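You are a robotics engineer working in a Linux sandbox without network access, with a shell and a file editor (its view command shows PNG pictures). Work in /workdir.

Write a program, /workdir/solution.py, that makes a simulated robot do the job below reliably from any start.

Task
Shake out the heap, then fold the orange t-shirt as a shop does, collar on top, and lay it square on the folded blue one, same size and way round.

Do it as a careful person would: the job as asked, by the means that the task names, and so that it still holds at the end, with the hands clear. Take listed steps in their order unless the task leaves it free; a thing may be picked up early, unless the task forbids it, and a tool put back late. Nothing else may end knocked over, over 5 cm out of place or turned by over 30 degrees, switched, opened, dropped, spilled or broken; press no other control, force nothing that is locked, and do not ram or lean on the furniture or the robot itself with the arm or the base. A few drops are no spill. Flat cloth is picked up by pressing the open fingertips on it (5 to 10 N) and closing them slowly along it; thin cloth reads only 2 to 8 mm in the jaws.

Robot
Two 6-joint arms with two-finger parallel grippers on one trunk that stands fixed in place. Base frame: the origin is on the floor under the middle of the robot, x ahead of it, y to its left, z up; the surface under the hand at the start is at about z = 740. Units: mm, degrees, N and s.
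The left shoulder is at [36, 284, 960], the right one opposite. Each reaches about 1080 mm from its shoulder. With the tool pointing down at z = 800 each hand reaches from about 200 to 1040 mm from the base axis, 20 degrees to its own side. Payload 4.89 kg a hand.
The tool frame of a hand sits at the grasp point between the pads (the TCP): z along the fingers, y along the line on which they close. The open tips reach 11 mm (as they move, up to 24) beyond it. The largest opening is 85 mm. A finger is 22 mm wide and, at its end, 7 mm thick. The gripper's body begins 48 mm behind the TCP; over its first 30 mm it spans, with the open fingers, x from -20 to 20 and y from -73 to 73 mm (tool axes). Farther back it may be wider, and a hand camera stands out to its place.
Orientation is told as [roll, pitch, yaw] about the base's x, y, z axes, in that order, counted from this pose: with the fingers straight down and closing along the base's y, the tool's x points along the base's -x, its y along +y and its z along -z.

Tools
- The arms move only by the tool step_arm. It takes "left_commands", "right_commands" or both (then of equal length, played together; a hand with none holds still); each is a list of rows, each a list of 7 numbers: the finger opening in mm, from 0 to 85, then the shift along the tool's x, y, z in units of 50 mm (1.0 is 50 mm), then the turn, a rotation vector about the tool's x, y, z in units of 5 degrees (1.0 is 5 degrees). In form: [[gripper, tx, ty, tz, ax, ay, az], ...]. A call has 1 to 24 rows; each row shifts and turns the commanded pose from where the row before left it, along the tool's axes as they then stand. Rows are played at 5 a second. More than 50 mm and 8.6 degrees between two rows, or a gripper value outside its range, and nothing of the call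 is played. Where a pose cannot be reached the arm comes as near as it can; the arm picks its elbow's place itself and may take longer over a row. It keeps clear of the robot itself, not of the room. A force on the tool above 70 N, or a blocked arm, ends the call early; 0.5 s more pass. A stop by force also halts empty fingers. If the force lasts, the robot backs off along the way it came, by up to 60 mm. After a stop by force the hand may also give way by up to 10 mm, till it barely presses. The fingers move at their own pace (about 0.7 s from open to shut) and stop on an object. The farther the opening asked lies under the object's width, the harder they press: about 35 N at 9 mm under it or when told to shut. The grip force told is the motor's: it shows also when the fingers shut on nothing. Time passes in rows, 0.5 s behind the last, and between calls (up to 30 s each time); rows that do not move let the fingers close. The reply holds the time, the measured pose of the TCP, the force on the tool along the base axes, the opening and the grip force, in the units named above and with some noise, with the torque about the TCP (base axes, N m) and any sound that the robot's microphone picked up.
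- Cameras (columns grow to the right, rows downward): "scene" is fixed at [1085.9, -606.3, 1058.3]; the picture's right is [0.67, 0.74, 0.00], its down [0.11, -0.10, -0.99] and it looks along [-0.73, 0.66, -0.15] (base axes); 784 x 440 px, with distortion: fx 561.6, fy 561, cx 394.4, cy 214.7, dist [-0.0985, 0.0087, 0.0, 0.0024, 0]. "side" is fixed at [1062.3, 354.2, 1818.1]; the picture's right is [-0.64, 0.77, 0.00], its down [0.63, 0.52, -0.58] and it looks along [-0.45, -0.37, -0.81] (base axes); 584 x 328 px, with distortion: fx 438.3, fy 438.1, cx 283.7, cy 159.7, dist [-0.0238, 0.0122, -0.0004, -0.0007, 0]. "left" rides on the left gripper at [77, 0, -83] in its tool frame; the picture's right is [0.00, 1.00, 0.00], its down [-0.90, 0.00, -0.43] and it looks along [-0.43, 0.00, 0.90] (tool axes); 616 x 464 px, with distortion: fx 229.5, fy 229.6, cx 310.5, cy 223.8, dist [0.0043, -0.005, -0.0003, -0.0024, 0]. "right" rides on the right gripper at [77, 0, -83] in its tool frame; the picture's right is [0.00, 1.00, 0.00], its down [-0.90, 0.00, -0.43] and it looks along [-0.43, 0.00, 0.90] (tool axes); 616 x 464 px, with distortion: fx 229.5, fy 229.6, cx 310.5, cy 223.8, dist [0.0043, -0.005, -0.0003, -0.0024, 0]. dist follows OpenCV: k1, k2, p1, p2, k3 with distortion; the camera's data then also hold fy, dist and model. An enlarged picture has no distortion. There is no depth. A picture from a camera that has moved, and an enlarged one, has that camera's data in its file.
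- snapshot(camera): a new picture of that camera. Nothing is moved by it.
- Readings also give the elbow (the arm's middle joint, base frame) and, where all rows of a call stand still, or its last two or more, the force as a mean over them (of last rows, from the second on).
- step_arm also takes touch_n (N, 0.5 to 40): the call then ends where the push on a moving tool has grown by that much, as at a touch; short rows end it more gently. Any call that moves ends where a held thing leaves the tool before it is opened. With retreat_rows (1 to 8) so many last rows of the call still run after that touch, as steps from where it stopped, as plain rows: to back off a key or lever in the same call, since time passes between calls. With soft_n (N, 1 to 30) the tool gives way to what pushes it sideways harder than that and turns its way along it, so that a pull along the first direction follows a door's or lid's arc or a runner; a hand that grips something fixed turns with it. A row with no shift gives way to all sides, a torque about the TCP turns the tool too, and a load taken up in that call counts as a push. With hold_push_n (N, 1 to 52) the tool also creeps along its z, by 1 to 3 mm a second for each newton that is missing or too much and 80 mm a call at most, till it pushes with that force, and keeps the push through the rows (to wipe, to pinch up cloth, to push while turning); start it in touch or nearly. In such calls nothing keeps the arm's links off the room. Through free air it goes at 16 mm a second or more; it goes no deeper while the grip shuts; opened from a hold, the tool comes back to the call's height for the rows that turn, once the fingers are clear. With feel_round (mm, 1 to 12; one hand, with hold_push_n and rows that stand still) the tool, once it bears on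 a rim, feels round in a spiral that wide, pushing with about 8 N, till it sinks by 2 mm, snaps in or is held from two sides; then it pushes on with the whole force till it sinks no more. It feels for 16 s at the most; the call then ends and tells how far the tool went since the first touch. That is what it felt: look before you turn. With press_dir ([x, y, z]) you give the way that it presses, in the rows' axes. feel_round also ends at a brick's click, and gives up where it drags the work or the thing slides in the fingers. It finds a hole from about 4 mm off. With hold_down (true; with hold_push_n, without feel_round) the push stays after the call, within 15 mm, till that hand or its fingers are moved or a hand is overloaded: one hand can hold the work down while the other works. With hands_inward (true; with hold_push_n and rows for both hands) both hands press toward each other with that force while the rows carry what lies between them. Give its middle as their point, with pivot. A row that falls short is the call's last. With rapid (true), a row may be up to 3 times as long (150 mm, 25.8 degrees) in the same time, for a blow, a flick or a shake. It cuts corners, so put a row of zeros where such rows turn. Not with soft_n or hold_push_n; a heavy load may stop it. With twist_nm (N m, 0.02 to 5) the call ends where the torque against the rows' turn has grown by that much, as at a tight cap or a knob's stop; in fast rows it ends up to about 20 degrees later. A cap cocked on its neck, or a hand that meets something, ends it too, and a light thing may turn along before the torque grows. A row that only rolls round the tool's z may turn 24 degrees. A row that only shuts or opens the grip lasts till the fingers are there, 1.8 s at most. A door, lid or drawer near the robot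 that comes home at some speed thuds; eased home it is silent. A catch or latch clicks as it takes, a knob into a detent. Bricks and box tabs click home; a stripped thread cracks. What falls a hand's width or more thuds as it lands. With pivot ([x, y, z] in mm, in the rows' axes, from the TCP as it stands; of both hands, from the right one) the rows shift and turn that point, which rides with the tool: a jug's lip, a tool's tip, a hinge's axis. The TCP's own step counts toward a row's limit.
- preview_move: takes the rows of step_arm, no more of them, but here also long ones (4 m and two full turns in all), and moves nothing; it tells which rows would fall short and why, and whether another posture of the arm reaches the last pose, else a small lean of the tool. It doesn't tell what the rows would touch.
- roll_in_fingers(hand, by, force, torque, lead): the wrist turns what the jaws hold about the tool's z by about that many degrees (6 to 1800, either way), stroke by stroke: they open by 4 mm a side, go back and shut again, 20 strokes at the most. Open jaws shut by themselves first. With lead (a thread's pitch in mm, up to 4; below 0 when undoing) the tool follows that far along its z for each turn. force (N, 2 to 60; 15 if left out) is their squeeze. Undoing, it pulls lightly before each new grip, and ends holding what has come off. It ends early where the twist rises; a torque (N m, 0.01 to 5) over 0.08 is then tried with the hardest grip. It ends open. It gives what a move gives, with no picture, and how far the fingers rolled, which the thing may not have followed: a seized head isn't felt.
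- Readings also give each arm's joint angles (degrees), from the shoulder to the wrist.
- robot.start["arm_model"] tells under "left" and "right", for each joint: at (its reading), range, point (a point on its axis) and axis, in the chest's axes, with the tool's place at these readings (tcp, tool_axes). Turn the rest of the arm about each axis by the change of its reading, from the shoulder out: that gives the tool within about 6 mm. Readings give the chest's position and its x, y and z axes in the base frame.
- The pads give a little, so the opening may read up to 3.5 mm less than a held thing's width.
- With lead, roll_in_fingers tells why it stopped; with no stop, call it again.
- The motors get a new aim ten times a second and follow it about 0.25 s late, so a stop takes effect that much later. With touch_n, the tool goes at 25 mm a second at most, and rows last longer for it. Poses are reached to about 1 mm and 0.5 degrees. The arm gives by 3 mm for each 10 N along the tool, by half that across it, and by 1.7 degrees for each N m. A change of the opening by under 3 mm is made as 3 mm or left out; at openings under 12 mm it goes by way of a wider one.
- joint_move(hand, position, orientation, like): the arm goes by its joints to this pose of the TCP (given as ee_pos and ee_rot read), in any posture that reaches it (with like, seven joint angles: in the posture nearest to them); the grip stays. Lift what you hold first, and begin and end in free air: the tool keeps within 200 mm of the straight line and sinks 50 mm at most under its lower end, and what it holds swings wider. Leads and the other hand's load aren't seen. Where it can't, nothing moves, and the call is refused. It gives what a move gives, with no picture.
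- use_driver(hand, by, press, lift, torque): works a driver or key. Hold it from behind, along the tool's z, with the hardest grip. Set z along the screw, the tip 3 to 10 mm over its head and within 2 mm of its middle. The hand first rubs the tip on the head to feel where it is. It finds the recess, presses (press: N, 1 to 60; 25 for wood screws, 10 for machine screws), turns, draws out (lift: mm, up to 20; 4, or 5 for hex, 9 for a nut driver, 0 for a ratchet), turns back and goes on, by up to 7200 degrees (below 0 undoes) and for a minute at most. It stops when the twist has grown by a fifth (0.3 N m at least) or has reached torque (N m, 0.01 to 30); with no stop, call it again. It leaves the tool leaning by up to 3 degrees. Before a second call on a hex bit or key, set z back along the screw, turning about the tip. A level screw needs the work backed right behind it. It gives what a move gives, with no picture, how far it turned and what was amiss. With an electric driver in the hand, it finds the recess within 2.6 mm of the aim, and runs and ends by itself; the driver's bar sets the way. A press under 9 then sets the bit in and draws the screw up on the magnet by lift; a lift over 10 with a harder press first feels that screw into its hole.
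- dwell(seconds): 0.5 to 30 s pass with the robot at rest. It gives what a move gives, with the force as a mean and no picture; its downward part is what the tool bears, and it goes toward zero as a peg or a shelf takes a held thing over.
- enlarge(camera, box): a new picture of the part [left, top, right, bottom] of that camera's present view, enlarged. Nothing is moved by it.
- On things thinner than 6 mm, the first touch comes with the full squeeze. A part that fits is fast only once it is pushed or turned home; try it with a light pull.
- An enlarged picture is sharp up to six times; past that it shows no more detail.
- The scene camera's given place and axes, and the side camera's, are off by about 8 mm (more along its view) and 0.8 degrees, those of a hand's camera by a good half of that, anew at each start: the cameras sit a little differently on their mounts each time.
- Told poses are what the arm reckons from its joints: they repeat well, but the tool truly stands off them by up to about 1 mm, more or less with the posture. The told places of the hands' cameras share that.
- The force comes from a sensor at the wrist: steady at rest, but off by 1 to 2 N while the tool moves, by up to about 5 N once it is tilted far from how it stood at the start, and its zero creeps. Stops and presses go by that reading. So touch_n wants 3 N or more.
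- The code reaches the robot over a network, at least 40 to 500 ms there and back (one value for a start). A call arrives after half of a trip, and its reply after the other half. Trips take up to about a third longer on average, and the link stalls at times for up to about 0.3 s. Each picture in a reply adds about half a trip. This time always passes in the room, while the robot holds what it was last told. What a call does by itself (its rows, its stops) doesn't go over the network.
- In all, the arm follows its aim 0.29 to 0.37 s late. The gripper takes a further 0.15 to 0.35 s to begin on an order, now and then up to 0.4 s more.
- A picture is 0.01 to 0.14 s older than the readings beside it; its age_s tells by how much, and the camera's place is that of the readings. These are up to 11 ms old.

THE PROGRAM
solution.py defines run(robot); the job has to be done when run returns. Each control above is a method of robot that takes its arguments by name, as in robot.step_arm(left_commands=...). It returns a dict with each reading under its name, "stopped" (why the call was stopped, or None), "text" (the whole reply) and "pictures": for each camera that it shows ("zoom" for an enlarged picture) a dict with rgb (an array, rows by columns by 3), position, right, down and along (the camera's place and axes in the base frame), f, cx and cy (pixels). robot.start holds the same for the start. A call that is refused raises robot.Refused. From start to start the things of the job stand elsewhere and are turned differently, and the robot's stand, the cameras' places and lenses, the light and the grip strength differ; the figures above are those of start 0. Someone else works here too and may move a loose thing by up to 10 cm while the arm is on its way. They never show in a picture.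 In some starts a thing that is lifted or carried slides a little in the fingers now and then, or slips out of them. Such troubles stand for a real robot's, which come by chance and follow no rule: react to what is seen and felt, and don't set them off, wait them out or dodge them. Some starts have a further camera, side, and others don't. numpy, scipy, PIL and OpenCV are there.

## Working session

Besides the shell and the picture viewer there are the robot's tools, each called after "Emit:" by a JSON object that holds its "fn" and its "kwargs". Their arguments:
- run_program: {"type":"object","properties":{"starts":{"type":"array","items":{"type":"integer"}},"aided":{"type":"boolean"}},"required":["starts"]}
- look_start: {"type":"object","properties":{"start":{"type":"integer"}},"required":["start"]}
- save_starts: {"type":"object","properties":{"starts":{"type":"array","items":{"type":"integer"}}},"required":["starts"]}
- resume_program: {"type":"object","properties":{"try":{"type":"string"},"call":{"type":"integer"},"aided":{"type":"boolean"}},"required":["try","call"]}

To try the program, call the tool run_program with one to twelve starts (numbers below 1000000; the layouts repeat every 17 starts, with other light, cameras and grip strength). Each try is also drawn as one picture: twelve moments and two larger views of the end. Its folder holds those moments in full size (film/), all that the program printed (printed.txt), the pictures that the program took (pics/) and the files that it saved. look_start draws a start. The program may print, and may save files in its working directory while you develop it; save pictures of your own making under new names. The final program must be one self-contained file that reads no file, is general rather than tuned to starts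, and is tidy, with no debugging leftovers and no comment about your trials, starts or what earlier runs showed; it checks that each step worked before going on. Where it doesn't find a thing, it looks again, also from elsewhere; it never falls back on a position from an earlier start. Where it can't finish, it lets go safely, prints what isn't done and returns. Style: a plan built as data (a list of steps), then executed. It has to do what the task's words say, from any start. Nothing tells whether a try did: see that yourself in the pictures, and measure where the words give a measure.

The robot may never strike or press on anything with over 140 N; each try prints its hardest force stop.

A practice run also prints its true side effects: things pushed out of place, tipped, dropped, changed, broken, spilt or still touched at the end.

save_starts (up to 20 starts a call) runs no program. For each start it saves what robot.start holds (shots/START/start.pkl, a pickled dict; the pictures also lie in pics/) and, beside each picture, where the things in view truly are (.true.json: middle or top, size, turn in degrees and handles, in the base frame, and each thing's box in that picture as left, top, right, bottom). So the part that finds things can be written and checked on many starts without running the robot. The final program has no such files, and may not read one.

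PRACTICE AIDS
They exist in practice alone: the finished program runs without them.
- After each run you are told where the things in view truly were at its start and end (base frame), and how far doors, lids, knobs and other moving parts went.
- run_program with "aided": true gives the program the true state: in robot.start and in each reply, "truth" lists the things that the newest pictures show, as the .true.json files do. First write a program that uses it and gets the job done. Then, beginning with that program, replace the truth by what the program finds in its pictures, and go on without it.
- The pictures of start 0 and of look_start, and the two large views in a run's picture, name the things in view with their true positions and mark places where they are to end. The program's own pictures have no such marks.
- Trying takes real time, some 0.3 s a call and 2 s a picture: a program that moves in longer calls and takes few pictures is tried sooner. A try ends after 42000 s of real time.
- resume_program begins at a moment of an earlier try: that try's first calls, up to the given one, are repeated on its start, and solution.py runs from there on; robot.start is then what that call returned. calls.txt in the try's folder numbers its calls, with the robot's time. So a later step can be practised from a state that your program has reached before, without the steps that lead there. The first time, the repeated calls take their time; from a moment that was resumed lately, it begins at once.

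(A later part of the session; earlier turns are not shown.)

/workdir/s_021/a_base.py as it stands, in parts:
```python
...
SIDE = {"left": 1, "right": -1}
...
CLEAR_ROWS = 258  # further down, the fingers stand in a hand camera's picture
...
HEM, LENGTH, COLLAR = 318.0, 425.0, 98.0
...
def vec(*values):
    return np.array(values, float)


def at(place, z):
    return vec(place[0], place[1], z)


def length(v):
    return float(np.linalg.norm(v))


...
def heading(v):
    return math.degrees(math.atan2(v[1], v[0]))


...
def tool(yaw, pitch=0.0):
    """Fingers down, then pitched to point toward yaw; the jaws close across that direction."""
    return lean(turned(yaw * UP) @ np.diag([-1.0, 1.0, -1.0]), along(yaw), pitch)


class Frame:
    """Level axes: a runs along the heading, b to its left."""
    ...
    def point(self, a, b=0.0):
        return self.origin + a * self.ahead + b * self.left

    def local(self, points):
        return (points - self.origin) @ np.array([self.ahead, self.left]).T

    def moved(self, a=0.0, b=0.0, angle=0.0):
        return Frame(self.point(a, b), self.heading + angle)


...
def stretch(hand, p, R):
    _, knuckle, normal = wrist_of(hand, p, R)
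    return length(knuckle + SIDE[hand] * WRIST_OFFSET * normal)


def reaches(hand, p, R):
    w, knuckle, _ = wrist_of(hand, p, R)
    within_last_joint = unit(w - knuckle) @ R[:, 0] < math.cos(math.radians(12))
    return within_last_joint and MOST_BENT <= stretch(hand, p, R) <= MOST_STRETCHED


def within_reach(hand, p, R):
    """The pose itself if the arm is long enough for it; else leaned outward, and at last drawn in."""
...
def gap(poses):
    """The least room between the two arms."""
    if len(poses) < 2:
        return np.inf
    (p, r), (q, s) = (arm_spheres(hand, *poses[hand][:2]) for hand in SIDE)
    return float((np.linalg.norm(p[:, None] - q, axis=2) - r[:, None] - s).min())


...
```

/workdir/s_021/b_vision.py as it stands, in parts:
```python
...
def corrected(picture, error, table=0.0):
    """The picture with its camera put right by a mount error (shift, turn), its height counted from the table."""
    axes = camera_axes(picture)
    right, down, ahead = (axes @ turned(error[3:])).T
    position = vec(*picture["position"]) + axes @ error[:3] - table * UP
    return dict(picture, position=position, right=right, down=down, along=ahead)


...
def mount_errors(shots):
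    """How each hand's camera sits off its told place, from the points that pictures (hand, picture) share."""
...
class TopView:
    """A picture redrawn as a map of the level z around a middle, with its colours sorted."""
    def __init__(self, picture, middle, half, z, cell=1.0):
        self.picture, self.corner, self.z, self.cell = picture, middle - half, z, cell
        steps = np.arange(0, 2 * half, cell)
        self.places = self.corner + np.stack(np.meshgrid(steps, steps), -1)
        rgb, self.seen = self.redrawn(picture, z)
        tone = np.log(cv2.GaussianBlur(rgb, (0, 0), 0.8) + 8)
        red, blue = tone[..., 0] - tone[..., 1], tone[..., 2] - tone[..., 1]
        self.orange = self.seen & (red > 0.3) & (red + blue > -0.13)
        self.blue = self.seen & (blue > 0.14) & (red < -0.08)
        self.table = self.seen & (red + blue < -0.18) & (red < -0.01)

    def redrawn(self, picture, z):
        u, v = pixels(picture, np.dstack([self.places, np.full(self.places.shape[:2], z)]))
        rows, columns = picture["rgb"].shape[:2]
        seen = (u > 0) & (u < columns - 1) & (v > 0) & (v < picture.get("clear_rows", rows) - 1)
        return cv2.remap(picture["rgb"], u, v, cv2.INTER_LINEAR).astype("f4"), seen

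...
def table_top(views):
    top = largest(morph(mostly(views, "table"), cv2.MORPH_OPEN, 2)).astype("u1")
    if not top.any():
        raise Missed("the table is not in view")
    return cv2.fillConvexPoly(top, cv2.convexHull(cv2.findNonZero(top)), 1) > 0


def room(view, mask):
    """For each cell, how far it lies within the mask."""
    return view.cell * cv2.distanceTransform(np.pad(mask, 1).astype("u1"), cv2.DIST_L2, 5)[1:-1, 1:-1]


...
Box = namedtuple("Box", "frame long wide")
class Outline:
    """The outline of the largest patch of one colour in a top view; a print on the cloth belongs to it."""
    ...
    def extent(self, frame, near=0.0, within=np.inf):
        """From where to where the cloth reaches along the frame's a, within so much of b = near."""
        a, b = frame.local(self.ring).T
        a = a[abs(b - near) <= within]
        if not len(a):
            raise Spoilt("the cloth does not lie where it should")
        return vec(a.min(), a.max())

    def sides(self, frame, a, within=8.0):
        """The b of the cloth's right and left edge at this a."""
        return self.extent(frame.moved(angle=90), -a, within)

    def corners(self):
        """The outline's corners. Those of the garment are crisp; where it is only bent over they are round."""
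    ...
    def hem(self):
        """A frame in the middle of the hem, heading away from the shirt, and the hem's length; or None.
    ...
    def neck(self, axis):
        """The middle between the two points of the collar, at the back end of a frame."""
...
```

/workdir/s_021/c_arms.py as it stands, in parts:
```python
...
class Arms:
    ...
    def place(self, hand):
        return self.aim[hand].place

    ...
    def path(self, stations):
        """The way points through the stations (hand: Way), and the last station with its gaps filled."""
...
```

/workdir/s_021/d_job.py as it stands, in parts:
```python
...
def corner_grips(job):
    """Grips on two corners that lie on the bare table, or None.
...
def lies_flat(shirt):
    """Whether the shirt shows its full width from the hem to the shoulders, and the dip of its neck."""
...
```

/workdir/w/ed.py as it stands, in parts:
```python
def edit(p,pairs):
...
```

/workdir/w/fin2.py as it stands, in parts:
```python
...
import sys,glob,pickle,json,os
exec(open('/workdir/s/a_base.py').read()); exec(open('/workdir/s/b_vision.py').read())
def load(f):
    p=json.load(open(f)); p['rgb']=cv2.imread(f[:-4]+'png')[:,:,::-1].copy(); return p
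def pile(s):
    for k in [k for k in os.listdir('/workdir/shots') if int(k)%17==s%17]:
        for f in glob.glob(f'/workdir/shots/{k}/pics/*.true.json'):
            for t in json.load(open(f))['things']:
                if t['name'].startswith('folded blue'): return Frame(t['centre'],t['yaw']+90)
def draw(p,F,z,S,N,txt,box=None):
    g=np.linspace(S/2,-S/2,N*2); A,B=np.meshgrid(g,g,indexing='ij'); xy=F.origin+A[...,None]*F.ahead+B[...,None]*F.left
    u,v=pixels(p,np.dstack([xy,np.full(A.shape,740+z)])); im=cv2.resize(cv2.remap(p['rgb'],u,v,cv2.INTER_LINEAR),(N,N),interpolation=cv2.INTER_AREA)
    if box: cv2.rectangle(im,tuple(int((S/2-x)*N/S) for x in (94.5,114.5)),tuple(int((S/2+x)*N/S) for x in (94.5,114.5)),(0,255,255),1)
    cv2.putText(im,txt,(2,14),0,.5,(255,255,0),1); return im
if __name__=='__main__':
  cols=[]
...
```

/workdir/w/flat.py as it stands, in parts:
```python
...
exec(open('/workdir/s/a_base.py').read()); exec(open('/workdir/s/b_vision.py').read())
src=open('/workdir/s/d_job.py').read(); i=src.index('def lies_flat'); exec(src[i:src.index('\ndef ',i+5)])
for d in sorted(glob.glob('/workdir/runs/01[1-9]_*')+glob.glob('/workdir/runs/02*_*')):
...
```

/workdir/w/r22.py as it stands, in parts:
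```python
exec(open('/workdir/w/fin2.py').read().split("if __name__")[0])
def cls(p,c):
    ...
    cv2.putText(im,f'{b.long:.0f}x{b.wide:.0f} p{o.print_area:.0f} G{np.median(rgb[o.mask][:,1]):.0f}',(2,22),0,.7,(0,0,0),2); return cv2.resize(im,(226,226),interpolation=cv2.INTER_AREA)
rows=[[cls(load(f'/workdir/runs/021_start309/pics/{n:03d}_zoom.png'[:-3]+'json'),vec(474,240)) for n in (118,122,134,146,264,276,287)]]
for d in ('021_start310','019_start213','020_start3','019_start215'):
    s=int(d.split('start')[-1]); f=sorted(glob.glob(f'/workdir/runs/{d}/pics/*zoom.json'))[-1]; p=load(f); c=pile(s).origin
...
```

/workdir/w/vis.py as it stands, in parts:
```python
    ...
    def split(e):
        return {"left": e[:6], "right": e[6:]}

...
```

View /workdir/w/o.jpg

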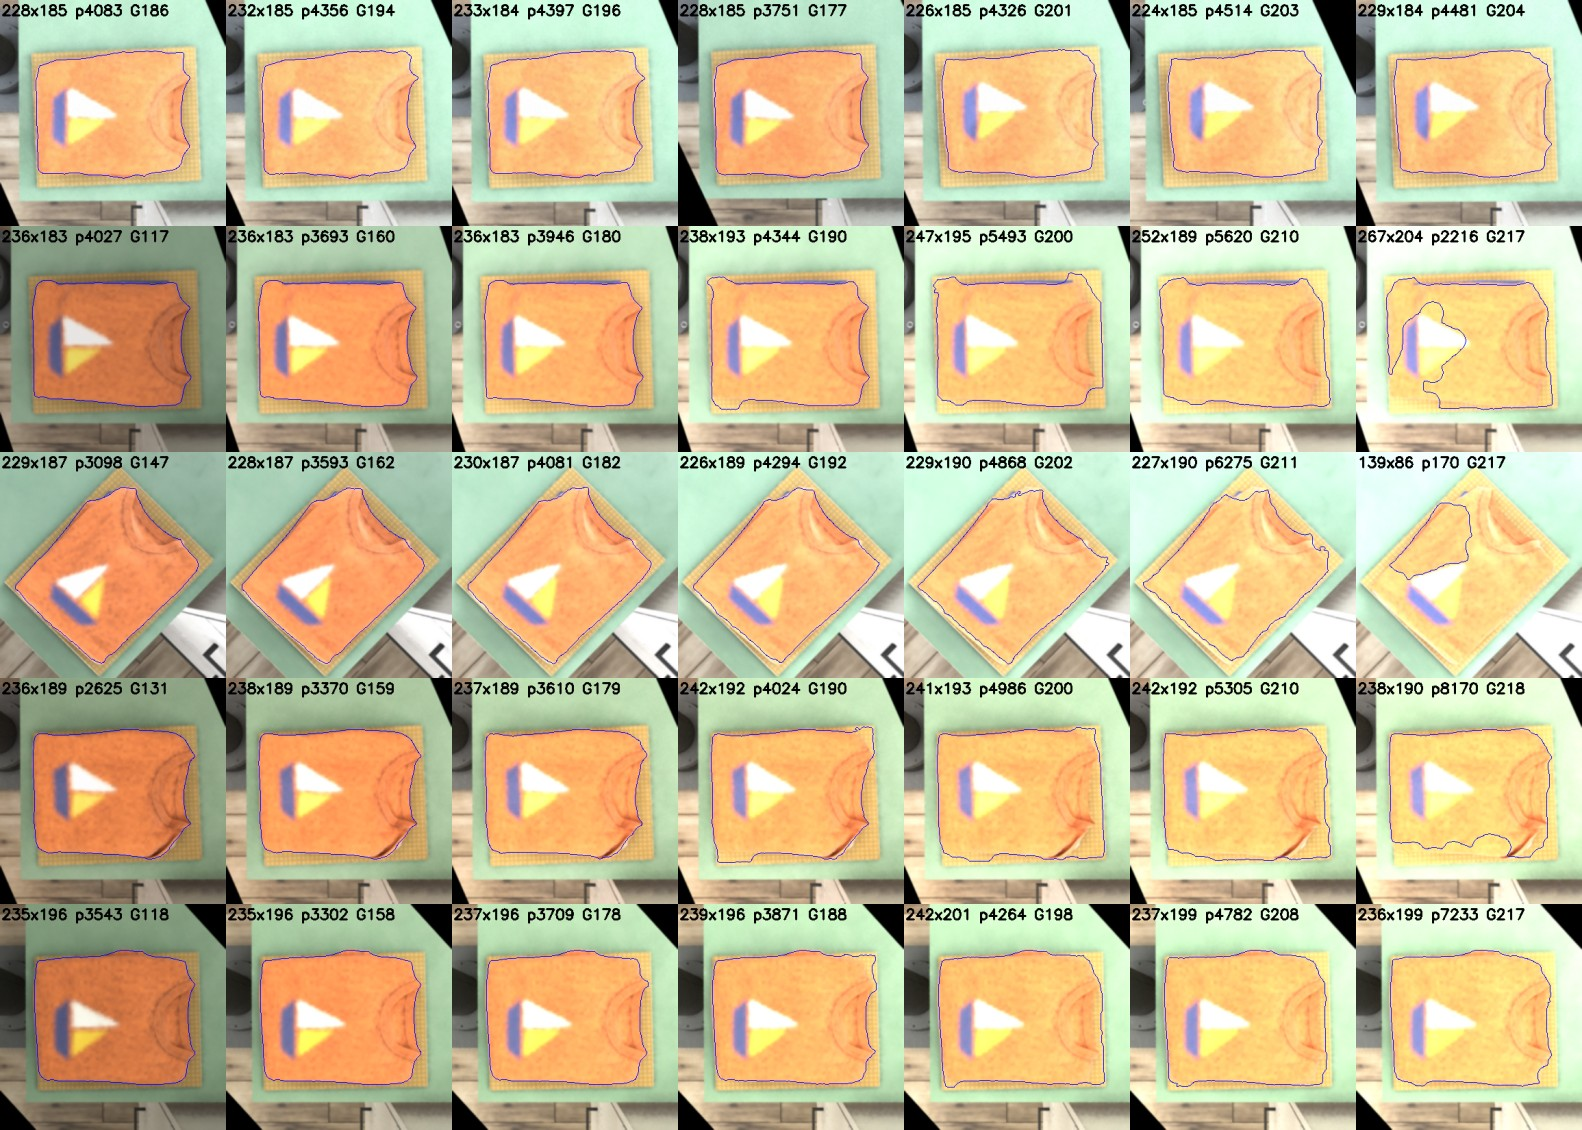

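```bash
cd /workdir && python - <<'P'
exec(open('w/ed.py').read())
edit('s/b_vision.py',[('''        tone = np.log(cv2.GaussianBlur(rgb, (0, 0), 0.8) + 8)
        red, blue = tone[..., 0] - tone[..., 1], tone[..., 2] - tone[..., 1]
        self.orange = self.seen & (red > 0.3) & (red + blue > -0.13)
''','''        r, g, b = cv2.split(cv2.GaussianBlur(rgb, (0, 0), 0.8))
        red, blue = np.log((r + 8) / (g + 8)), np.log((b + 8) / (g + 8))
        overexposed = (r > 249) & (g < 226) & (blue < -0.25)
        self.orange = self.seen & ((red > 0.3) & (red + blue > -0.13) | overexposed)
''')])
P
cat > w/r23.py <<'P'
exec(open('/workdir/w/fin2.py').read().split("if __name__")[0]); exec(open('/workdir/s/c_arms.py').read()); exec(open('/workdir/s/d_job.py').read())
ims=[]
for d,n,c,own in (('021_start322',23,(790,21),[[728,70],[787,28],[761,-86],[800,115]]),('020_start16',23,(790,21),[[728,70],[787,28],[761,-86],[800,115]]),('021_start322',37,(620,0),[]),('021_start322',49,(620,0),[])):
    p=load(f'/workdir/runs/{d}/pics/{n:03d}_zoom.json'); S=200 if own else 300; v=TopView(p,vec(*c),S,743); o=Outline(v,v.orange); im=cv2.resize(v.redrawn(p,743)[0].astype('u1'),(400,400)); k=200/S
    for q in o.corners():
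        xy=tuple(((q.place-v.corner)*k).astype(int).tolist()); cv2.circle(im,xy,3,(255,255,255),-1); cv2.putText(im,f'{q.crispness:.2f}/{q.angle:.0f}',xy,0,.45,(0,0,0),1)
    for q in own: cv2.circle(im,tuple(((q-v.corner)*k).astype(int).tolist()),3,(0,0,255),-1)
    h=o.hem()
    if h: cv2.line(im,*[tuple(((h[0].point(0,b*h[1]/2)-v.corner)*k).astype(int).tolist()) for b in (1,-1)],(0,0,255),1)
    print(d,n,[(q.place.round().tolist(),round(q.crispness,2),round(q.angle)) for q in o.corners()],h and h[1]); ims.append(im)
cv2.imwrite('/workdir/w/o.jpg',np.hstack(ims)[:,:,::-1],[1,92])
for d,ns in (('021_start310',(49,66,97,112)),('021_start322',(49,66,131)),('021_start309',(49,66,219))):
  for n in ns:
    p=load(f'/workdir/runs/{d}/pics/{n:03d}_zoom.json'); v=TopView(p,vec(680,-100),450,743); o=Outline(v,v.orange); h=o.hem()
    if h:
        ax=h[0]; top=o.extent(ax)[0]; print(d,n,'hem',round(h[1]),'top',round(top),[o.sides(ax,a).round().tolist() for a in (-25,-100,-170,top+110,top+160,top+55)],'dip',round(o.extent(ax,0,10)[0]-top),lies_flat(o))
P
python w/r23.py && echo drawn; grep -n "n[0-9]* " runs/020_start16/log.txt | sed -n '9,18p' | cut -c1-200
```

```text
021_start322 23 [([826.0, -91.0], np.float64(0.77), 115), ([797.0, 141.0], np.float64(0.64), 106), ([744.0, 127.0], np.float64(0.18), 107), ([709.0, 86.0], np.float64(0.0), 124), ([707.0, -45.0], np.float64(0.06), 123), ([743.0, -99.0], np.float64(0.83), 101)] None
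020_start16 23 [([839.0, -94.0], np.float64(0.82), 115), ([806.0, 133.0], np.float64(0.58), 106), ([756.0, 118.0], np.float64(0.31), 108), ([723.0, 78.0], np.float64(0.0), 125), ([721.0, -49.0], np.float64(0.08), 122), ([756.0, -102.0], np.float64(0.89), 101)] None
021_start322 37 [([682.0, -172.0], np.float64(0.65), 101), ([884.0, -41.0], np.float64(0.47), 104), ([804.0, 139.0], np.float64(1.0), 112), ([632.0, 272.0], np.float64(1.0), 88), ([583.0, 195.0], np.float64(0.6), 129), ([451.0, 4.0], np.float64(0.58), 109)] 323.4617974252461
021_start322 49 [([704.0, -160.0], np.float64(0.83), 99), ([855.0, 55.0], np.float64(0.95), 102), ([694.0, 198.0], np.float64(0.63), 117), ([650.0, 276.0], np.float64(0.94), 93), ([392.0, 109.0], np.float64(1.0), 105), ([438.0, -106.0], np.float64(0.47), 116), ([482.0, -92.0], np.float64(0.28), 114)] 307.43828510273875
021_start310 49 hem 305 top -411 [[-159.0, 161.0], [-154.0, 168.0], [-145.0, 175.0], [-200.0, 208.0], [-152.0, 214.0], [-152.0, 155.0]] dip 2 False
021_start310 66 hem 312 top -406 [[-159.0, 164.0], [-150.0, 172.0], [-141.0, 180.0], [-201.0, 215.0], [-151.0, 221.0], [-150.0, 172.0]] dip 0 False
021_start310 97 hem 308 top -332 [[-159.0, 159.0], [-159.0, 160.0], [-158.0, 160.0], [-159.0, 161.0], [-158.0, 160.0], [-194.0, 203.0]] dip 13 False
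021_start310 112 hem 308 top -422 [[-160.0, 157.0], [-160.0, 159.0], [-160.0, 160.0], [-241.0, 206.0], [-205.0, 206.0], [-169.0, 172.0]] dip 11 True
021_start322 49 hem 307 top -395 [[-153.0, 177.0], [-143.0, 233.0], [-160.0, 234.0], [-205.0, 138.0], [-185.0, 157.0], [-135.0, 107.0]] dip 30 False
021_start322 66 hem 323 top -408 [[-184.0, 159.0], [-227.0, 145.0], [-234.0, 182.0], [-115.0, 205.0], [-141.0, 219.0], [-85.0, 110.0]] dip 7 False
021_start322 131 hem 305 top -425 [[-152.0, 155.0], [-153.0, 158.0], [-153.0, 155.0], [-214.0, 193.0], [-197.0, 170.0], [-145.0, 153.0]] dip 4 True
021_start309 49 hem 311 top -422 [[-163.0, 158.0], [-162.0, 158.0], [-162.0, 158.0], [-224.0, 232.0], [-187.0, 204.0], [-176.0, 172.0]] dip 18 True
021_start309 66 hem 312 top -423 [[-163.0, 158.0], [-162.0, 159.0], [-161.0, 161.0], [-199.0, 238.0], [-186.0, 212.0], [-178.0, 175.0]] dip 13 True
021_start309 219 hem 300 top -412 [[-161.0, 162.0], [-158.0, 165.0], [-154.0, 167.0], [-188.0, 212.0], [-164.0, 201.0], [-191.0, 165.0]] dip 11 True
drawn
10:  23s w67 n3  |l [872, 389, 337] [0, -2, -2] F[-1, -1, -1] w85.1 |r [420, -601, 419] [0, 0, 0] F[1, 0, -1] w85.1
14:  27s w80 n5  |l [784, 23, 323] [0, -7, -29] F[0, 0, 0] w85.1 |r [420, -600, 419] [0, 0, 0] F[0, 0, 0] w85.1
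16:  31s w90 n8  |l [797, 124, 150] [0, 0, -84] F[0, 0, -1] w30.5 |r [821, -77, 152] [0, 0, 97] F[0, 0, 0] w30.5
17:   glance 0 0 seen 1.0
18:   glance 29 0 seen 1.0
19:  38s w282 n7  |l [799, 124, 2] [0, 0, -84] F[-2, 1, 8] w3.1 |r [821, -77, 2] [-1, 0, 97] F[-1, 0, 7] w3.6
20:  41s w350 n8  |l [581, 114, 400] [0, 0, -45] F[0, 0, -1] w2.8 |r [724, -30, 399] [0, 0, 135] F[0, 0, -1] w3.1
21:  48s w469 n14  |l [483, 211, 400] [0, 0, -45] F[2, -1, 0] w2.8 |r [821, -127, 399] [-6, 2, 135] F[-2, 2, -1] w3.1
22:  50s w517 n8  |l [489, 205, 430] [0, 0, -45] F[0, 0, -1] w2.8 |r [814, -121, 431] [-9, 4, 135] F[-2, 1, -1] w3.1
23:  54s w583 n13  |l [328, 43, 12] [0, 0, -45] F[1, 0, -1] w2.8 |r [652, -283, 11] [0, 0, 135] F[0, 1, 0] w3.1
```

View /workdir/w/o.jpg

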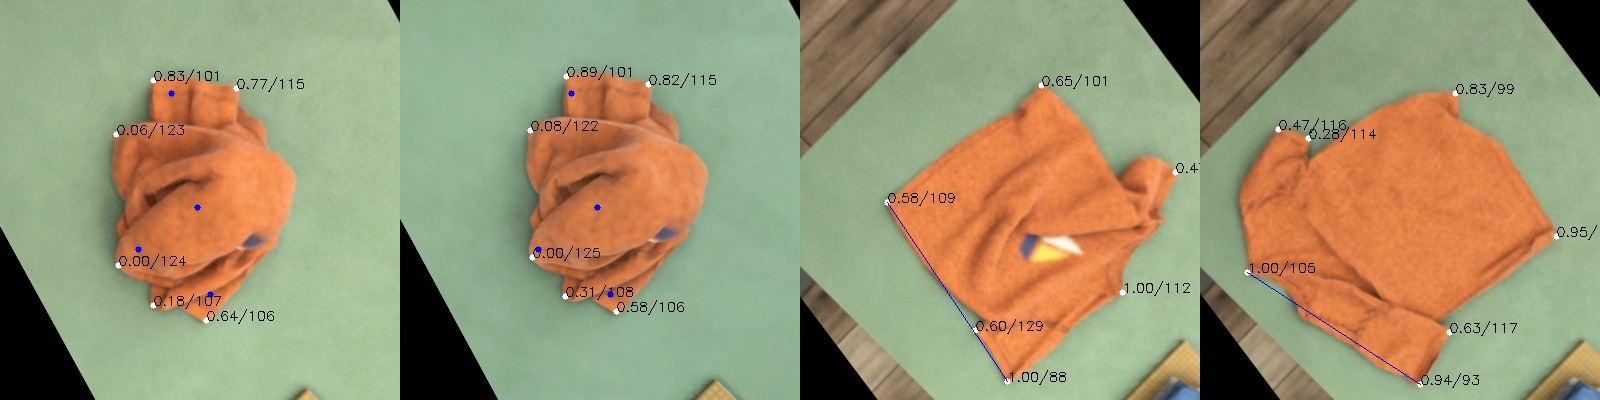

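```bash
cd /workdir && cat > w/hemlib.py <<'P'
exec(open('/workdir/w/fin2.py').read().split("if __name__")[0]); exec(open('/workdir/s/c_arms.py').read()); exec(open('/workdir/s/d_job.py').read())
import re,ast
def looks():
    """(name, step, outline, true hem corners or None) for shake/spread looks"""
    for d in sorted(glob.glob('/workdir/runs/0[12]*')):
        if os.path.exists(d+'/looks.pkl') and os.path.exists(d+'/log.txt') and d[14:17]>='012':
            L=pickle.load(open(d+'/looks.pkl','rb')); step=None
            for l in open(d+'/log.txt'):
                if l.startswith('STEP'): step=l[5:].strip()
                m=re.match(r'LOOK (\d+) orange z (\S+) area (\d+).*box \[\s*(\S+)\s+(\S+)\s*\] \S+ \S+ (.*)',l)
                if m and step in('spread the shirt','shake out the heap','lay it face down') and int(m[3])>42000:
                    t=ast.literal_eval(m[6]) if m[6][0]=='{' else None
                    v=TopView(L[int(m[1])],vec(float(m[4]),float(m[5])),384,743)
                    yield d[14:17]+'_'+d.split('start')[-1]+':'+m[1],step,Outline(v,v.orange),t and np.array(t['own_corners'])[:2,:2]
    for s,ns in {322:(37,49,66,86,97,120,131,141),310:(38,49,66,86,97,112),309:(37,49,66,175,192,209,219)}.items():
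        for n in ns:
            p=load(f'/workdir/runs/021_start{s}/pics/{n:03d}_zoom.json'); v=TopView(p,vec(650,-80),500,743); o=Outline(v,v.orange); v=TopView(p,o.middle,384,743)
            yield f'{s}:{n}','x',Outline(v,v.orange),None
P
cat > w/hem2.py <<'P'
exec(open('/workdir/w/hemlib.py').read())
rows=[]; ims=[]
for name,step,o,t in looks():
    for p,q in itertools.permutations(o.corners(),2):
        span=length(q.place-p.place); F=Frame((p.place+q.place)/2,heading(q.place-p.place)-90)
        edge=np.roll(o.ring,-p.index,0)[:(q.index-p.index)%len(o.ring)]; e=F.local(edge); bow=abs(e[:,0]).max()
        if not(HEM-60<span<HEM+25 and bow<35 and len(edge)<1.2*span): continue
        k=slice(20,-20); rough=abs(e[k,0]-np.polyval(np.polyfit(e[k,1],e[k,0],3),e[k,1])).max()
        a,b=F.local(o.ring).T; out=abs(b[a>-130]).max()-HEM/2
        true='?' if t is None else str(max(min(length(c-x.place) for x in(p,q)) for c in t)<40)[0]
        old=HEM-40<span<HEM+18 and bow<22 and len(edge)<1.15*span
        rows.append((true,name,round(span),round(bow),round(rough,1),round(out),round(p.angle),round(q.angle),old))
    if name in('310:49','310:66','322:131'):
        h=o.hem()[0]; im=draw(o.view.picture,h.moved(-210),3,520,520,name); cv2.line(im,(260,0),(260,520),(0,0,0),1)
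        for x in (101,419): cv2.line(im,(x,0),(x,520),(0,0,255),1)
        ims.append(im)
T=np.array([r[2:8] for r in rows if r[0]=='T']); print('true',len(T),np.percentile(T,[0,5,50,95,100],axis=0))
for r in rows:
    if r[0]!='T' or not r[-1] or r[5]>20 or r[4]>4: print(*r)
cv2.imwrite('/workdir/w/o.jpg',np.hstack(ims)[:,:,::-1],[1,90])
P
python w/hem2.py && echo drawn
```

```text
true 83 [[ 2.750e+02  2.000e+00  6.000e-01 -5.000e+00  7.400e+01  5.100e+01]
 [ 2.881e+02  3.100e+00  9.000e-01  1.000e-01  8.520e+01  9.300e+01]
 [ 3.090e+02  8.000e+00  1.800e+00  5.000e+00  1.000e+02  1.080e+02]
 [ 3.179e+02  1.580e+01  4.190e+00  1.390e+01  1.129e+02  1.288e+02]
 [ 3.230e+02  2.400e+01  7.300e+00  2.400e+01  1.200e+02  1.340e+02]]
T 012_15:2 289 12 4.2 11 101 129 True
T 012_15:3 289 14 5.1 13 99 130 True
F 012_4:2 273 15 8.1 -7 98 112 False
F 012_4:3 288 24 7.6 115 100 116 False
F 012_4:3 301 34 10.2 115 131 103 False
F 012_5:3 275 30 8.4 105 133 105 False
F 012_5:3 318 21 8.0 120 107 116 True
F 012_5:10 319 11 10.9 102 115 92 True
T 012_5:11 275 16 4.1 24 100 80 False
F 012_5:11 325 20 3.8 180 80 15 True
F 012_8:3 309 25 3.5 94 100 121 False
F 012_8:10 298 33 20.8 82 119 112 False
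F 012_8:11 319 7 2.6 57 104 93 True
T 012_8:11 276 14 3.5 -5 105 101 False
F 012_8:12 314 4 2.8 67 115 94 True
F 015_13:3 313 24 8.3 102 100 118 False
F 015_15:2 268 31 4.9 13 107 68 False
F 015_15:3 309 31 10.6 93 101 120 False
F 015_30:3 312 34 11.3 104 118 80 False
F 015_32:3 313 26 8.6 103 97 116 False
F 015_4:3 267 34 11.4 88 122 107 False
F 015_4:3 308 28 5.8 102 107 116 False
F 016_10:3 316 23 5.9 109 109 115 False
F 016_12:3 306 23 4.5 94 96 120 False
T 016_15:2 302 7 5.1 8 99 108 True
F 016_16:3 260 32 9.3 86 93 125 False
F 016_4:3 272 31 9.2 102 120 103 False
F 016_6:3 292 26 6.1 94 121 124 False
F 016_6:4 292 26 6.5 95 123 124 False
F 016_6:5 269 30 25.8 15 116 123 False
F 017_1:3 258 35 10.3 99 120 82 False
F 017_1:3 341 24 5.3 48 100 101 False
F 017_1:4 343 24 5.6 49 98 101 False
F 017_14:3 312 24 6.6 100 95 113 False
F 017_14:4 313 25 6.3 26 93 114 False
F 017_14:5 313 24 6.3 25 94 113 False
F 017_14:8 322 23 11.1 115 121 93 False
F 017_14:9 323 22 10.9 115 121 92 False
F 017_14:10 323 26 8.6 98 87 131 False
F 017_2:3 305 23 6.8 104 98 117 False
F 017_2:4 306 23 7.0 105 98 119 False
F 017_2:5 304 21 7.8 105 102 126 True
F 017_3:4 288 27 11.5 107 113 117 False
F 017_7:3 315 19 6.5 105 96 112 True
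F 017_7:10 322 22 9.9 58 58 106 True
F 017_7:17 305 21 9.8 110 125 109 True
F 017_8:13 274 35 13.7 -12 115 108 False
F 017_8:14 289 30 3.7 86 103 130 False
F 017_8:15 290 35 12.1 72 133 74 False
T 017_8:15 301 24 7.3 4 74 134 False
F 017_8:15 289 31 3.9 86 103 130 False
F 017_8:16 288 35 12.0 74 132 74 False
T 017_8:16 301 24 7.3 4 74 134 False
F 017_8:16 289 31 3.9 86 104 129 False
F 017_8:17 308 34 9.1 111 129 56 False
F 017_8:18 309 34 9.1 111 127 55 False
F 017_8:20 259 34 6.0 60 106 128 False
F 020_12:3 316 24 7.9 102 94 121 False
F 020_16:3 309 33 9.8 112 103 111 False
F 020_204:3 313 26 8.1 111 101 118 False
F 020_217:3 298 30 7.6 93 97 120 False
F 020_3:3 307 17 4.7 115 99 118 True
F 020_8:3 311 35 6.5 92 98 120 False
? 322:37 325 18 8.7 17 90 109 True
? 322:37 289 9 4.8 0 109 102 True
? 322:49 262 18 12.3 21 98 103 False
? 322:49 307 12 9.1 76 93 104 True
? 322:66 322 14 2.1 75 105 113 True
? 322:66 273 7 3.5 5 134 119 False
? 322:86 309 22 20.2 75 125 99 False
? 322:86 282 9 3.7 195 68 129 True
? 322:97 342 26 7.7 76 131 78 False
? 322:120 284 7 3.2 -10 96 100 True
? 322:131 305 5 0.5 -1 90 107 True
? 322:131 340 31 7.1 61 107 114 False
? 322:141 341 32 7.4 61 107 114 False
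? 310:38 318 16 1.2 12 97 116 True
? 310:49 306 14 6.7 11 97 123 True
? 310:49 332 24 11.6 36 123 129 False
? 310:66 312 12 1.1 16 96 111 True
? 310:66 324 23 13.7 51 111 129 False
? 310:86 312 11 1.0 4 100 108 True
? 310:86 272 27 10.0 14 108 89 False
? 310:97 265 28 8.0 35 130 100 False
? 310:97 309 11 0.9 1 100 108 True
? 310:97 316 28 6.7 29 108 116 False
? 310:112 308 4 1.2 2 96 100 True
? 309:37 306 10 1.2 1 102 103 True
? 309:49 312 5 1.5 4 113 97 True
? 309:49 307 18 5.9 106 98 119 True
? 309:66 312 5 2.0 5 101 97 True
? 309:66 309 27 8.8 96 101 126 False
? 309:175 271 20 3.4 -1 99 103 False
? 309:192 304 31 7.4 109 101 123 False
? 309:209 293 7 2.4 3 114 115 True
? 309:219 323 33 6.3 56 134 111 False
? 309:219 301 5 1.0 7 111 113 True
? 309:219 326 21 13.3 47 113 116 True
? 309:219 262 28 9.5 97 128 124 False
drawn
```

View /workdir/w/o.jpg

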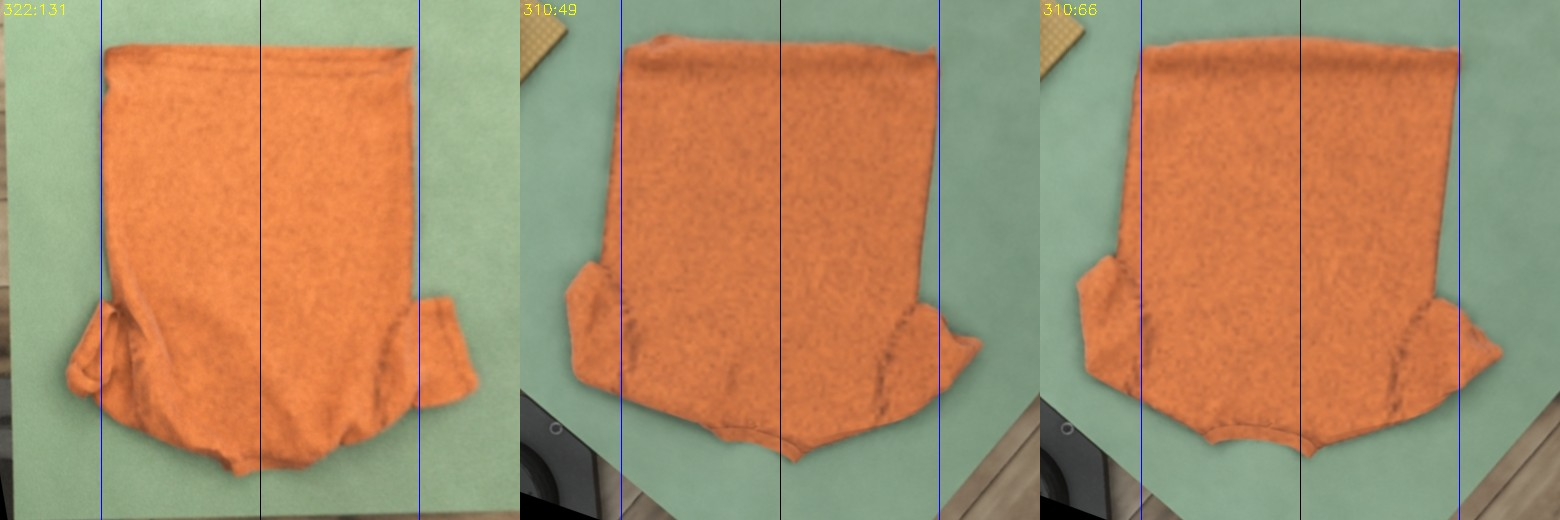

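```bash
cd /workdir && cat > w/sh.py <<'P'
exec(open('/workdir/w/hemlib.py').read())
out=[]
for name,step,o,t in looks():
    if step.startswith('shake') or not lies_flat(o): continue
    h=o.hem()[0]; ax=Frame(h.origin,heading(h.origin-o.neck(h))); top=o.extent(ax)[0]
    a,b=ax.local(o.view.places[o.mask]).T
    out.append(f"{name} {top:.0f} {abs(o.sides(ax,top+55)).round().astype(int).tolist()} {abs(o.sides(ax,top+70)).round().astype(int).tolist()} sl {-b.min():.0f} {b.max():.0f} A{o.area/1000:.0f} d{o.extent(ax,0,10)[0]-top:.0f}")
for i in range(0,len(out),2): print('  |  '.join(out[i:i+2]))
class J: pass
p=load('/workdir/runs/021_start322/pics/150_zoom.json'); v=TopView(p,vec(600,20),384,743); o=Outline(v,v.orange)
job=J(); job.shirt=lambda:o; job.axis=None; job.pile=Box(pile(322),229,189); job.on_table=lambda q:np.full(np.shape(q)[:-1],200.)
print([(q.place.round().tolist(),round(q.crispness,2)) for q in o.corners()])
g=corner_grips(job); print(g)
for z in (0,150,170):
    P={h:(at(x.place,z),tool(x.yaw,x.pitch)) for h,x in g.items()}; print(z,gap(P),[(stretch(h,*P[h]),reaches(h,*P[h])) for h in P])
P
python w/sh.py; python - <<'P'
import json
for n in (139,140,141): 
    import glob
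    print(n,[f.split('/')[-1] for f in glob.glob(f'/workdir/runs/021_start322/pics/{n}*')])
P
```

```text
012_1:3 -428 [169, 170] [185, 194] sl 228 229 A143 d16  |  012_4:3 -410 [167, 178] [195, 194] sl 240 232 A140 d10
012_5:3 -436 [169, 181] [194, 210] sl 234 255 A147 d14  |  012_8:3 -424 [170, 168] [183, 191] sl 206 239 A137 d16
015_13:3 -420 [162, 176] [181, 202] sl 210 248 A137 d13  |  015_15:3 -425 [168, 174] [183, 194] sl 235 239 A140 d15
015_30:3 -416 [182, 162] [205, 182] sl 247 204 A137 d14  |  015_32:3 -425 [164, 180] [182, 205] sl 212 247 A138 d12
015_4:3 -433 [168, 173] [194, 200] sl 236 241 A142 d14  |  016_10:3 -424 [170, 169] [192, 196] sl 226 251 A139 d13
016_12:3 -421 [163, 171] [179, 195] sl 216 243 A133 d16  |  016_15:3 -426 [177, 174] [196, 195] sl 226 235 A139 d13
016_16:3 -425 [178, 171] [201, 193] sl 233 231 A138 d14  |  016_4:3 -427 [172, 165] [193, 185] sl 226 223 A140 d14
016_6:3 -417 [172, 169] [192, 189] sl 232 229 A136 d11  |  017_1:5 -434 [181, 175] [209, 200] sl 240 200 A144 d9
017_14:3 -428 [163, 172] [184, 196] sl 229 246 A141 d16  |  017_14:13 -422 [167, 177] [193, 176] sl 211 177 A133 d7
017_2:3 -421 [172, 179] [188, 200] sl 214 244 A137 d15  |  017_2:4 -421 [171, 179] [186, 200] sl 212 247 A138 d13
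017_2:5 -422 [178, 168] [189, 189] sl 198 246 A138 d13  |  017_3:4 -416 [179, 184] [208, 210] sl 239 225 A136 d26
017_7:3 -419 [158, 182] [179, 210] sl 212 255 A138 d15  |  017_7:13 -427 [187, 161] [207, 163] sl 229 171 A135 d13
017_7:17 -428 [162, 180] [181, 204] sl 237 236 A141 d16  |  017_8:3 -416 [180, 164] [205, 187] sl 238 226 A136 d12
020_12:3 -427 [165, 182] [180, 209] sl 200 252 A138 d12  |  020_16:3 -426 [172, 165] [198, 193] sl 247 243 A145 d14
020_204:3 -428 [170, 178] [190, 199] sl 234 248 A141 d14  |  020_217:3 -418 [172, 146] [196, 187] sl 229 233 A135 d11
020_3:3 -419 [182, 175] [201, 204] sl 226 243 A136 d30  |  020_8:3 -432 [168, 173] [186, 193] sl 211 239 A138 d13
322:131 -424 [169, 161] [202, 176] sl 204 205 A132 d5  |  310:112 -422 [167, 173] [201, 189] sl 240 209 A139 d11
309:49 -423 [171, 171] [190, 196] sl 219 242 A137 d16  |  309:66 -424 [174, 173] [183, 199] sl 196 243 A139 d14
309:219 -410 [194, 168] [208, 195] sl 211 198 A133 d14
[([503.0, -167.0], np.float64(0.25)), ([547.0, -152.0], np.float64(0.08)), ([808.0, 107.0], np.float64(0.91)), ([655.0, 273.0], np.float64(0.47)), ([376.0, 73.0], np.float64(0.0))]
{'left': Grip(place=array([789.04737809, 105.4916572 ]), yaw=-138.3066710929458, pitch=0.0), 'right': Grip(place=array([ 504.40913204, -148.05232608]), yaw=41.693328907054195, pitch=0.0)}
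0 231.3783625068911 [(685.3162982457927, True), (407.9000181883616, True)]
150 231.3783625068911 [(711.3075485620241, True), (450.20264863510715, True)]
170 231.3783625068911 [(717.0763060102574, True), (459.26291472104054, True)]
139 []
140 []
141 ['141_zoom.png', '141_zoom.json']
```

```bash
cd /workdir && ls runs/021_start322/pics | grep png | head -16 | tr '\n' ' '; cat > w/r24.py <<'P'
exec(open('/workdir/w/hemlib.py').read())
D='/workdir/runs/021_start322/pics/'
fs=sorted(f for f in glob.glob(D+'0[01]*.json') if f.endswith(('left.json','right.json')) and int(os.path.basename(f)[:3])<17)
shots=[(f.split('_')[-1][:-5],dict(load(f),clear_rows=CLEAR_ROWS)) for f in fs]; print([f[-14:] for f in fs])
err=mount_errors(shots); print(err)
maps=[TopView(corrected(p,err[h],740),vec(700,-50),850,0,5.) for h,p in shots[-6:]]; top=table_top(maps)
class J: pass
job=J(); job.axis=None; job.pile=Box(pile(322),229,189); job.on_table=functools.partial(maps[0].value,room(maps[0],top))
for n in (150,155,161):
  for hand in SIDE:
    p=corrected(load(D+f'{n}_zoom.json'),err[hand],740); v=TopView(p,vec(600,20),384,3); o=Outline(v,v.orange); job.shirt=lambda:o
    g=corner_grips(job); print(n,hand,p['position'].round(),[(q.place.round().tolist(),round(float(q.crispness),2)) for q in o.corners()],'\n   ',g)
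    for z in (0,150):
        P={h:within_reach(h,at(x.place,z),tool(x.yaw,x.pitch)) for h,x in g.items()}; print('   ',z,gap(P),[(stretch(h,*P[h]),reaches(h,*P[h])) for h in P])
P
python w/r24.py
```

```text
000_left.png 000_right.png 000_scene.png 000_side.png 002_left.png 003_right.png 006_left.png 007_right.png 009_left.png 010_right.png 018_zoom.png 020_zoom.png 023_zoom.png 025_left.png 026_right.png 037_zoom.png ['/000_left.json', '000_right.json', '/002_left.json', '003_right.json', '/006_left.json', '007_right.json', '/009_left.json', '010_right.json']
{'left': array([ 0.32806814,  3.17057485,  0.71597696, -0.3187311 ,  0.17570357,
       -0.23544117]), 'right': array([ 1.77095001, -4.8578591 , 10.30958202,  0.282791  , -0.13922028,
       -0.24938784])}
150 left [517.  71. 640.] [([510.0, -171.0], 0.23), ([556.0, -155.0], 0.05), ([815.0, 105.0], 0.96), ([661.0, 270.0], 0.3), ([384.0, 74.0], 0.0)] 
    {'left': Grip(place=array([796.06313022, 103.25988975]), yaw=-138.11319518604597, pitch=0.0), 'right': Grip(place=array([ 511.38327193, -152.05042062]), yaw=41.88680481395403, pitch=0.0)}
    0 232.9206223383742 [(692.7206499318308, True), (411.9044426678284, True)]
    150 232.9206223383742 [(718.4440819172903, True), (453.83396731568513, True)]
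150 right [516.  74. 627.] [([501.0, -162.0], 0.27), ([544.0, -147.0], 0.03), ([799.0, 108.0], 0.87), ([650.0, 270.0], 0.4), ([377.0, 76.0], 0.0)] 
    {'left': Grip(place=array([780.07444917, 106.23866811]), yaw=-138.0860127439497, pitch=0.0), 'right': Grip(place=array([ 502.37435642, -143.04977192]), yaw=41.91398725605029, pitch=0.0)}
    0 224.16502193896446 [(676.6939194876792, True), (408.82485172960656, True)]
    150 224.16502193896446 [(703.0040260706887, True), (451.0407513648127, True)]
155 left [518.  74. 640.] [([511.0, -171.0], 0.26), ([553.0, -156.0], 0.0), ([815.0, 105.0], 1.0), ([660.0, 271.0], 0.52), ([382.0, 71.0], 0.02)] 
    {'left': Grip(place=array([795.98537365, 103.75163733]), yaw=-138.0143416996509, pitch=0.0), 'right': Grip(place=array([ 511.78343012, -152.01615852]), yaw=41.98565830034909, pitch=0.0)}
    0 232.98035223987773 [(692.4521535633893, True), (412.2747937795631, True)]
    150 232.98035223987773 [(718.1852024196653, True), (454.1701284606698, True)]
155 right [516.  77. 628.] [([502.0, -162.0], 0.27), ([544.0, -147.0], 0.09), ([799.0, 107.0], 1.0), ([651.0, 270.0], 0.45), ([376.0, 77.0], 0.08)] 
    {'left': Grip(place=array([780.03348204, 106.34084436]), yaw=-138.02045942068068, pitch=0.0), 'right': Grip(place=array([ 502.89028845, -143.02086971]), yaw=41.97954057931932, pitch=0.0)}
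    0 223.90894688614873 [(676.6146900207715, True), (409.2886056274164, True)]
    150 223.90894688614873 [(702.9277621149307, True), (451.46114195624284, True)]
161 left [518.  73. 641.] [([511.0, -171.0], 0.19), ([554.0, -156.0], 0.03), ([815.0, 105.0], 1.0), ([661.0, 270.0], 0.36), ([382.0, 70.0], 0.08)] 
    {'left': Grip(place=array([796.05425129, 103.38998157]), yaw=-138.0466885964125, pitch=0.0), 'right': Grip(place=array([ 511.92467095, -152.02251377]), yaw=41.95331140358749, pitch=0.0)}
    0 232.68451451548418 [(692.6604512504913, True), (412.3958884807352, True)]
    150 232.68451451548418 [(718.3860387887102, True), (454.280055511812, True)]
161 right [517.  76. 629.] [([502.0, -162.0], 0.24), ([545.0, -147.0], 0.14), ([800.0, 107.0], 1.0), ([650.0, 270.0], 0.43), ([377.0, 76.0], 0.0)] 
    {'left': Grip(place=array([780.92879294, 106.01386095]), yaw=-138.14503054086634, pitch=0.0), 'right': Grip(place=array([ 502.93350407, -143.02294622]), yaw=41.854969459133656, pitch=0.0)}
    0 224.11878972097492 [(677.5765364916855, True), (409.32501266972326, True)]
    150 224.11878972097492 [(703.853651552699, True), (451.4941483530757, True)]
```

```bash
cd /workdir && ls runs/021_start322/film; python - <<'P'
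import cv2,glob
f=[x for x in glob.glob('/workdir/runs/021_start322/film/*') if '304' in x][0]; im=cv2.imread(f); print(im.shape); cv2.imwrite('/workdir/w/o.jpg',im)
P
```

```text
00_0s.png
01_24s.png
02_50s.png
03_78s.png
04_102s.png
05_130s.png
06_154s.png
07_194s.png
08_244s.png
09_304s.png
10_357s.png
11_442s.png
(400, 640, 3)
```

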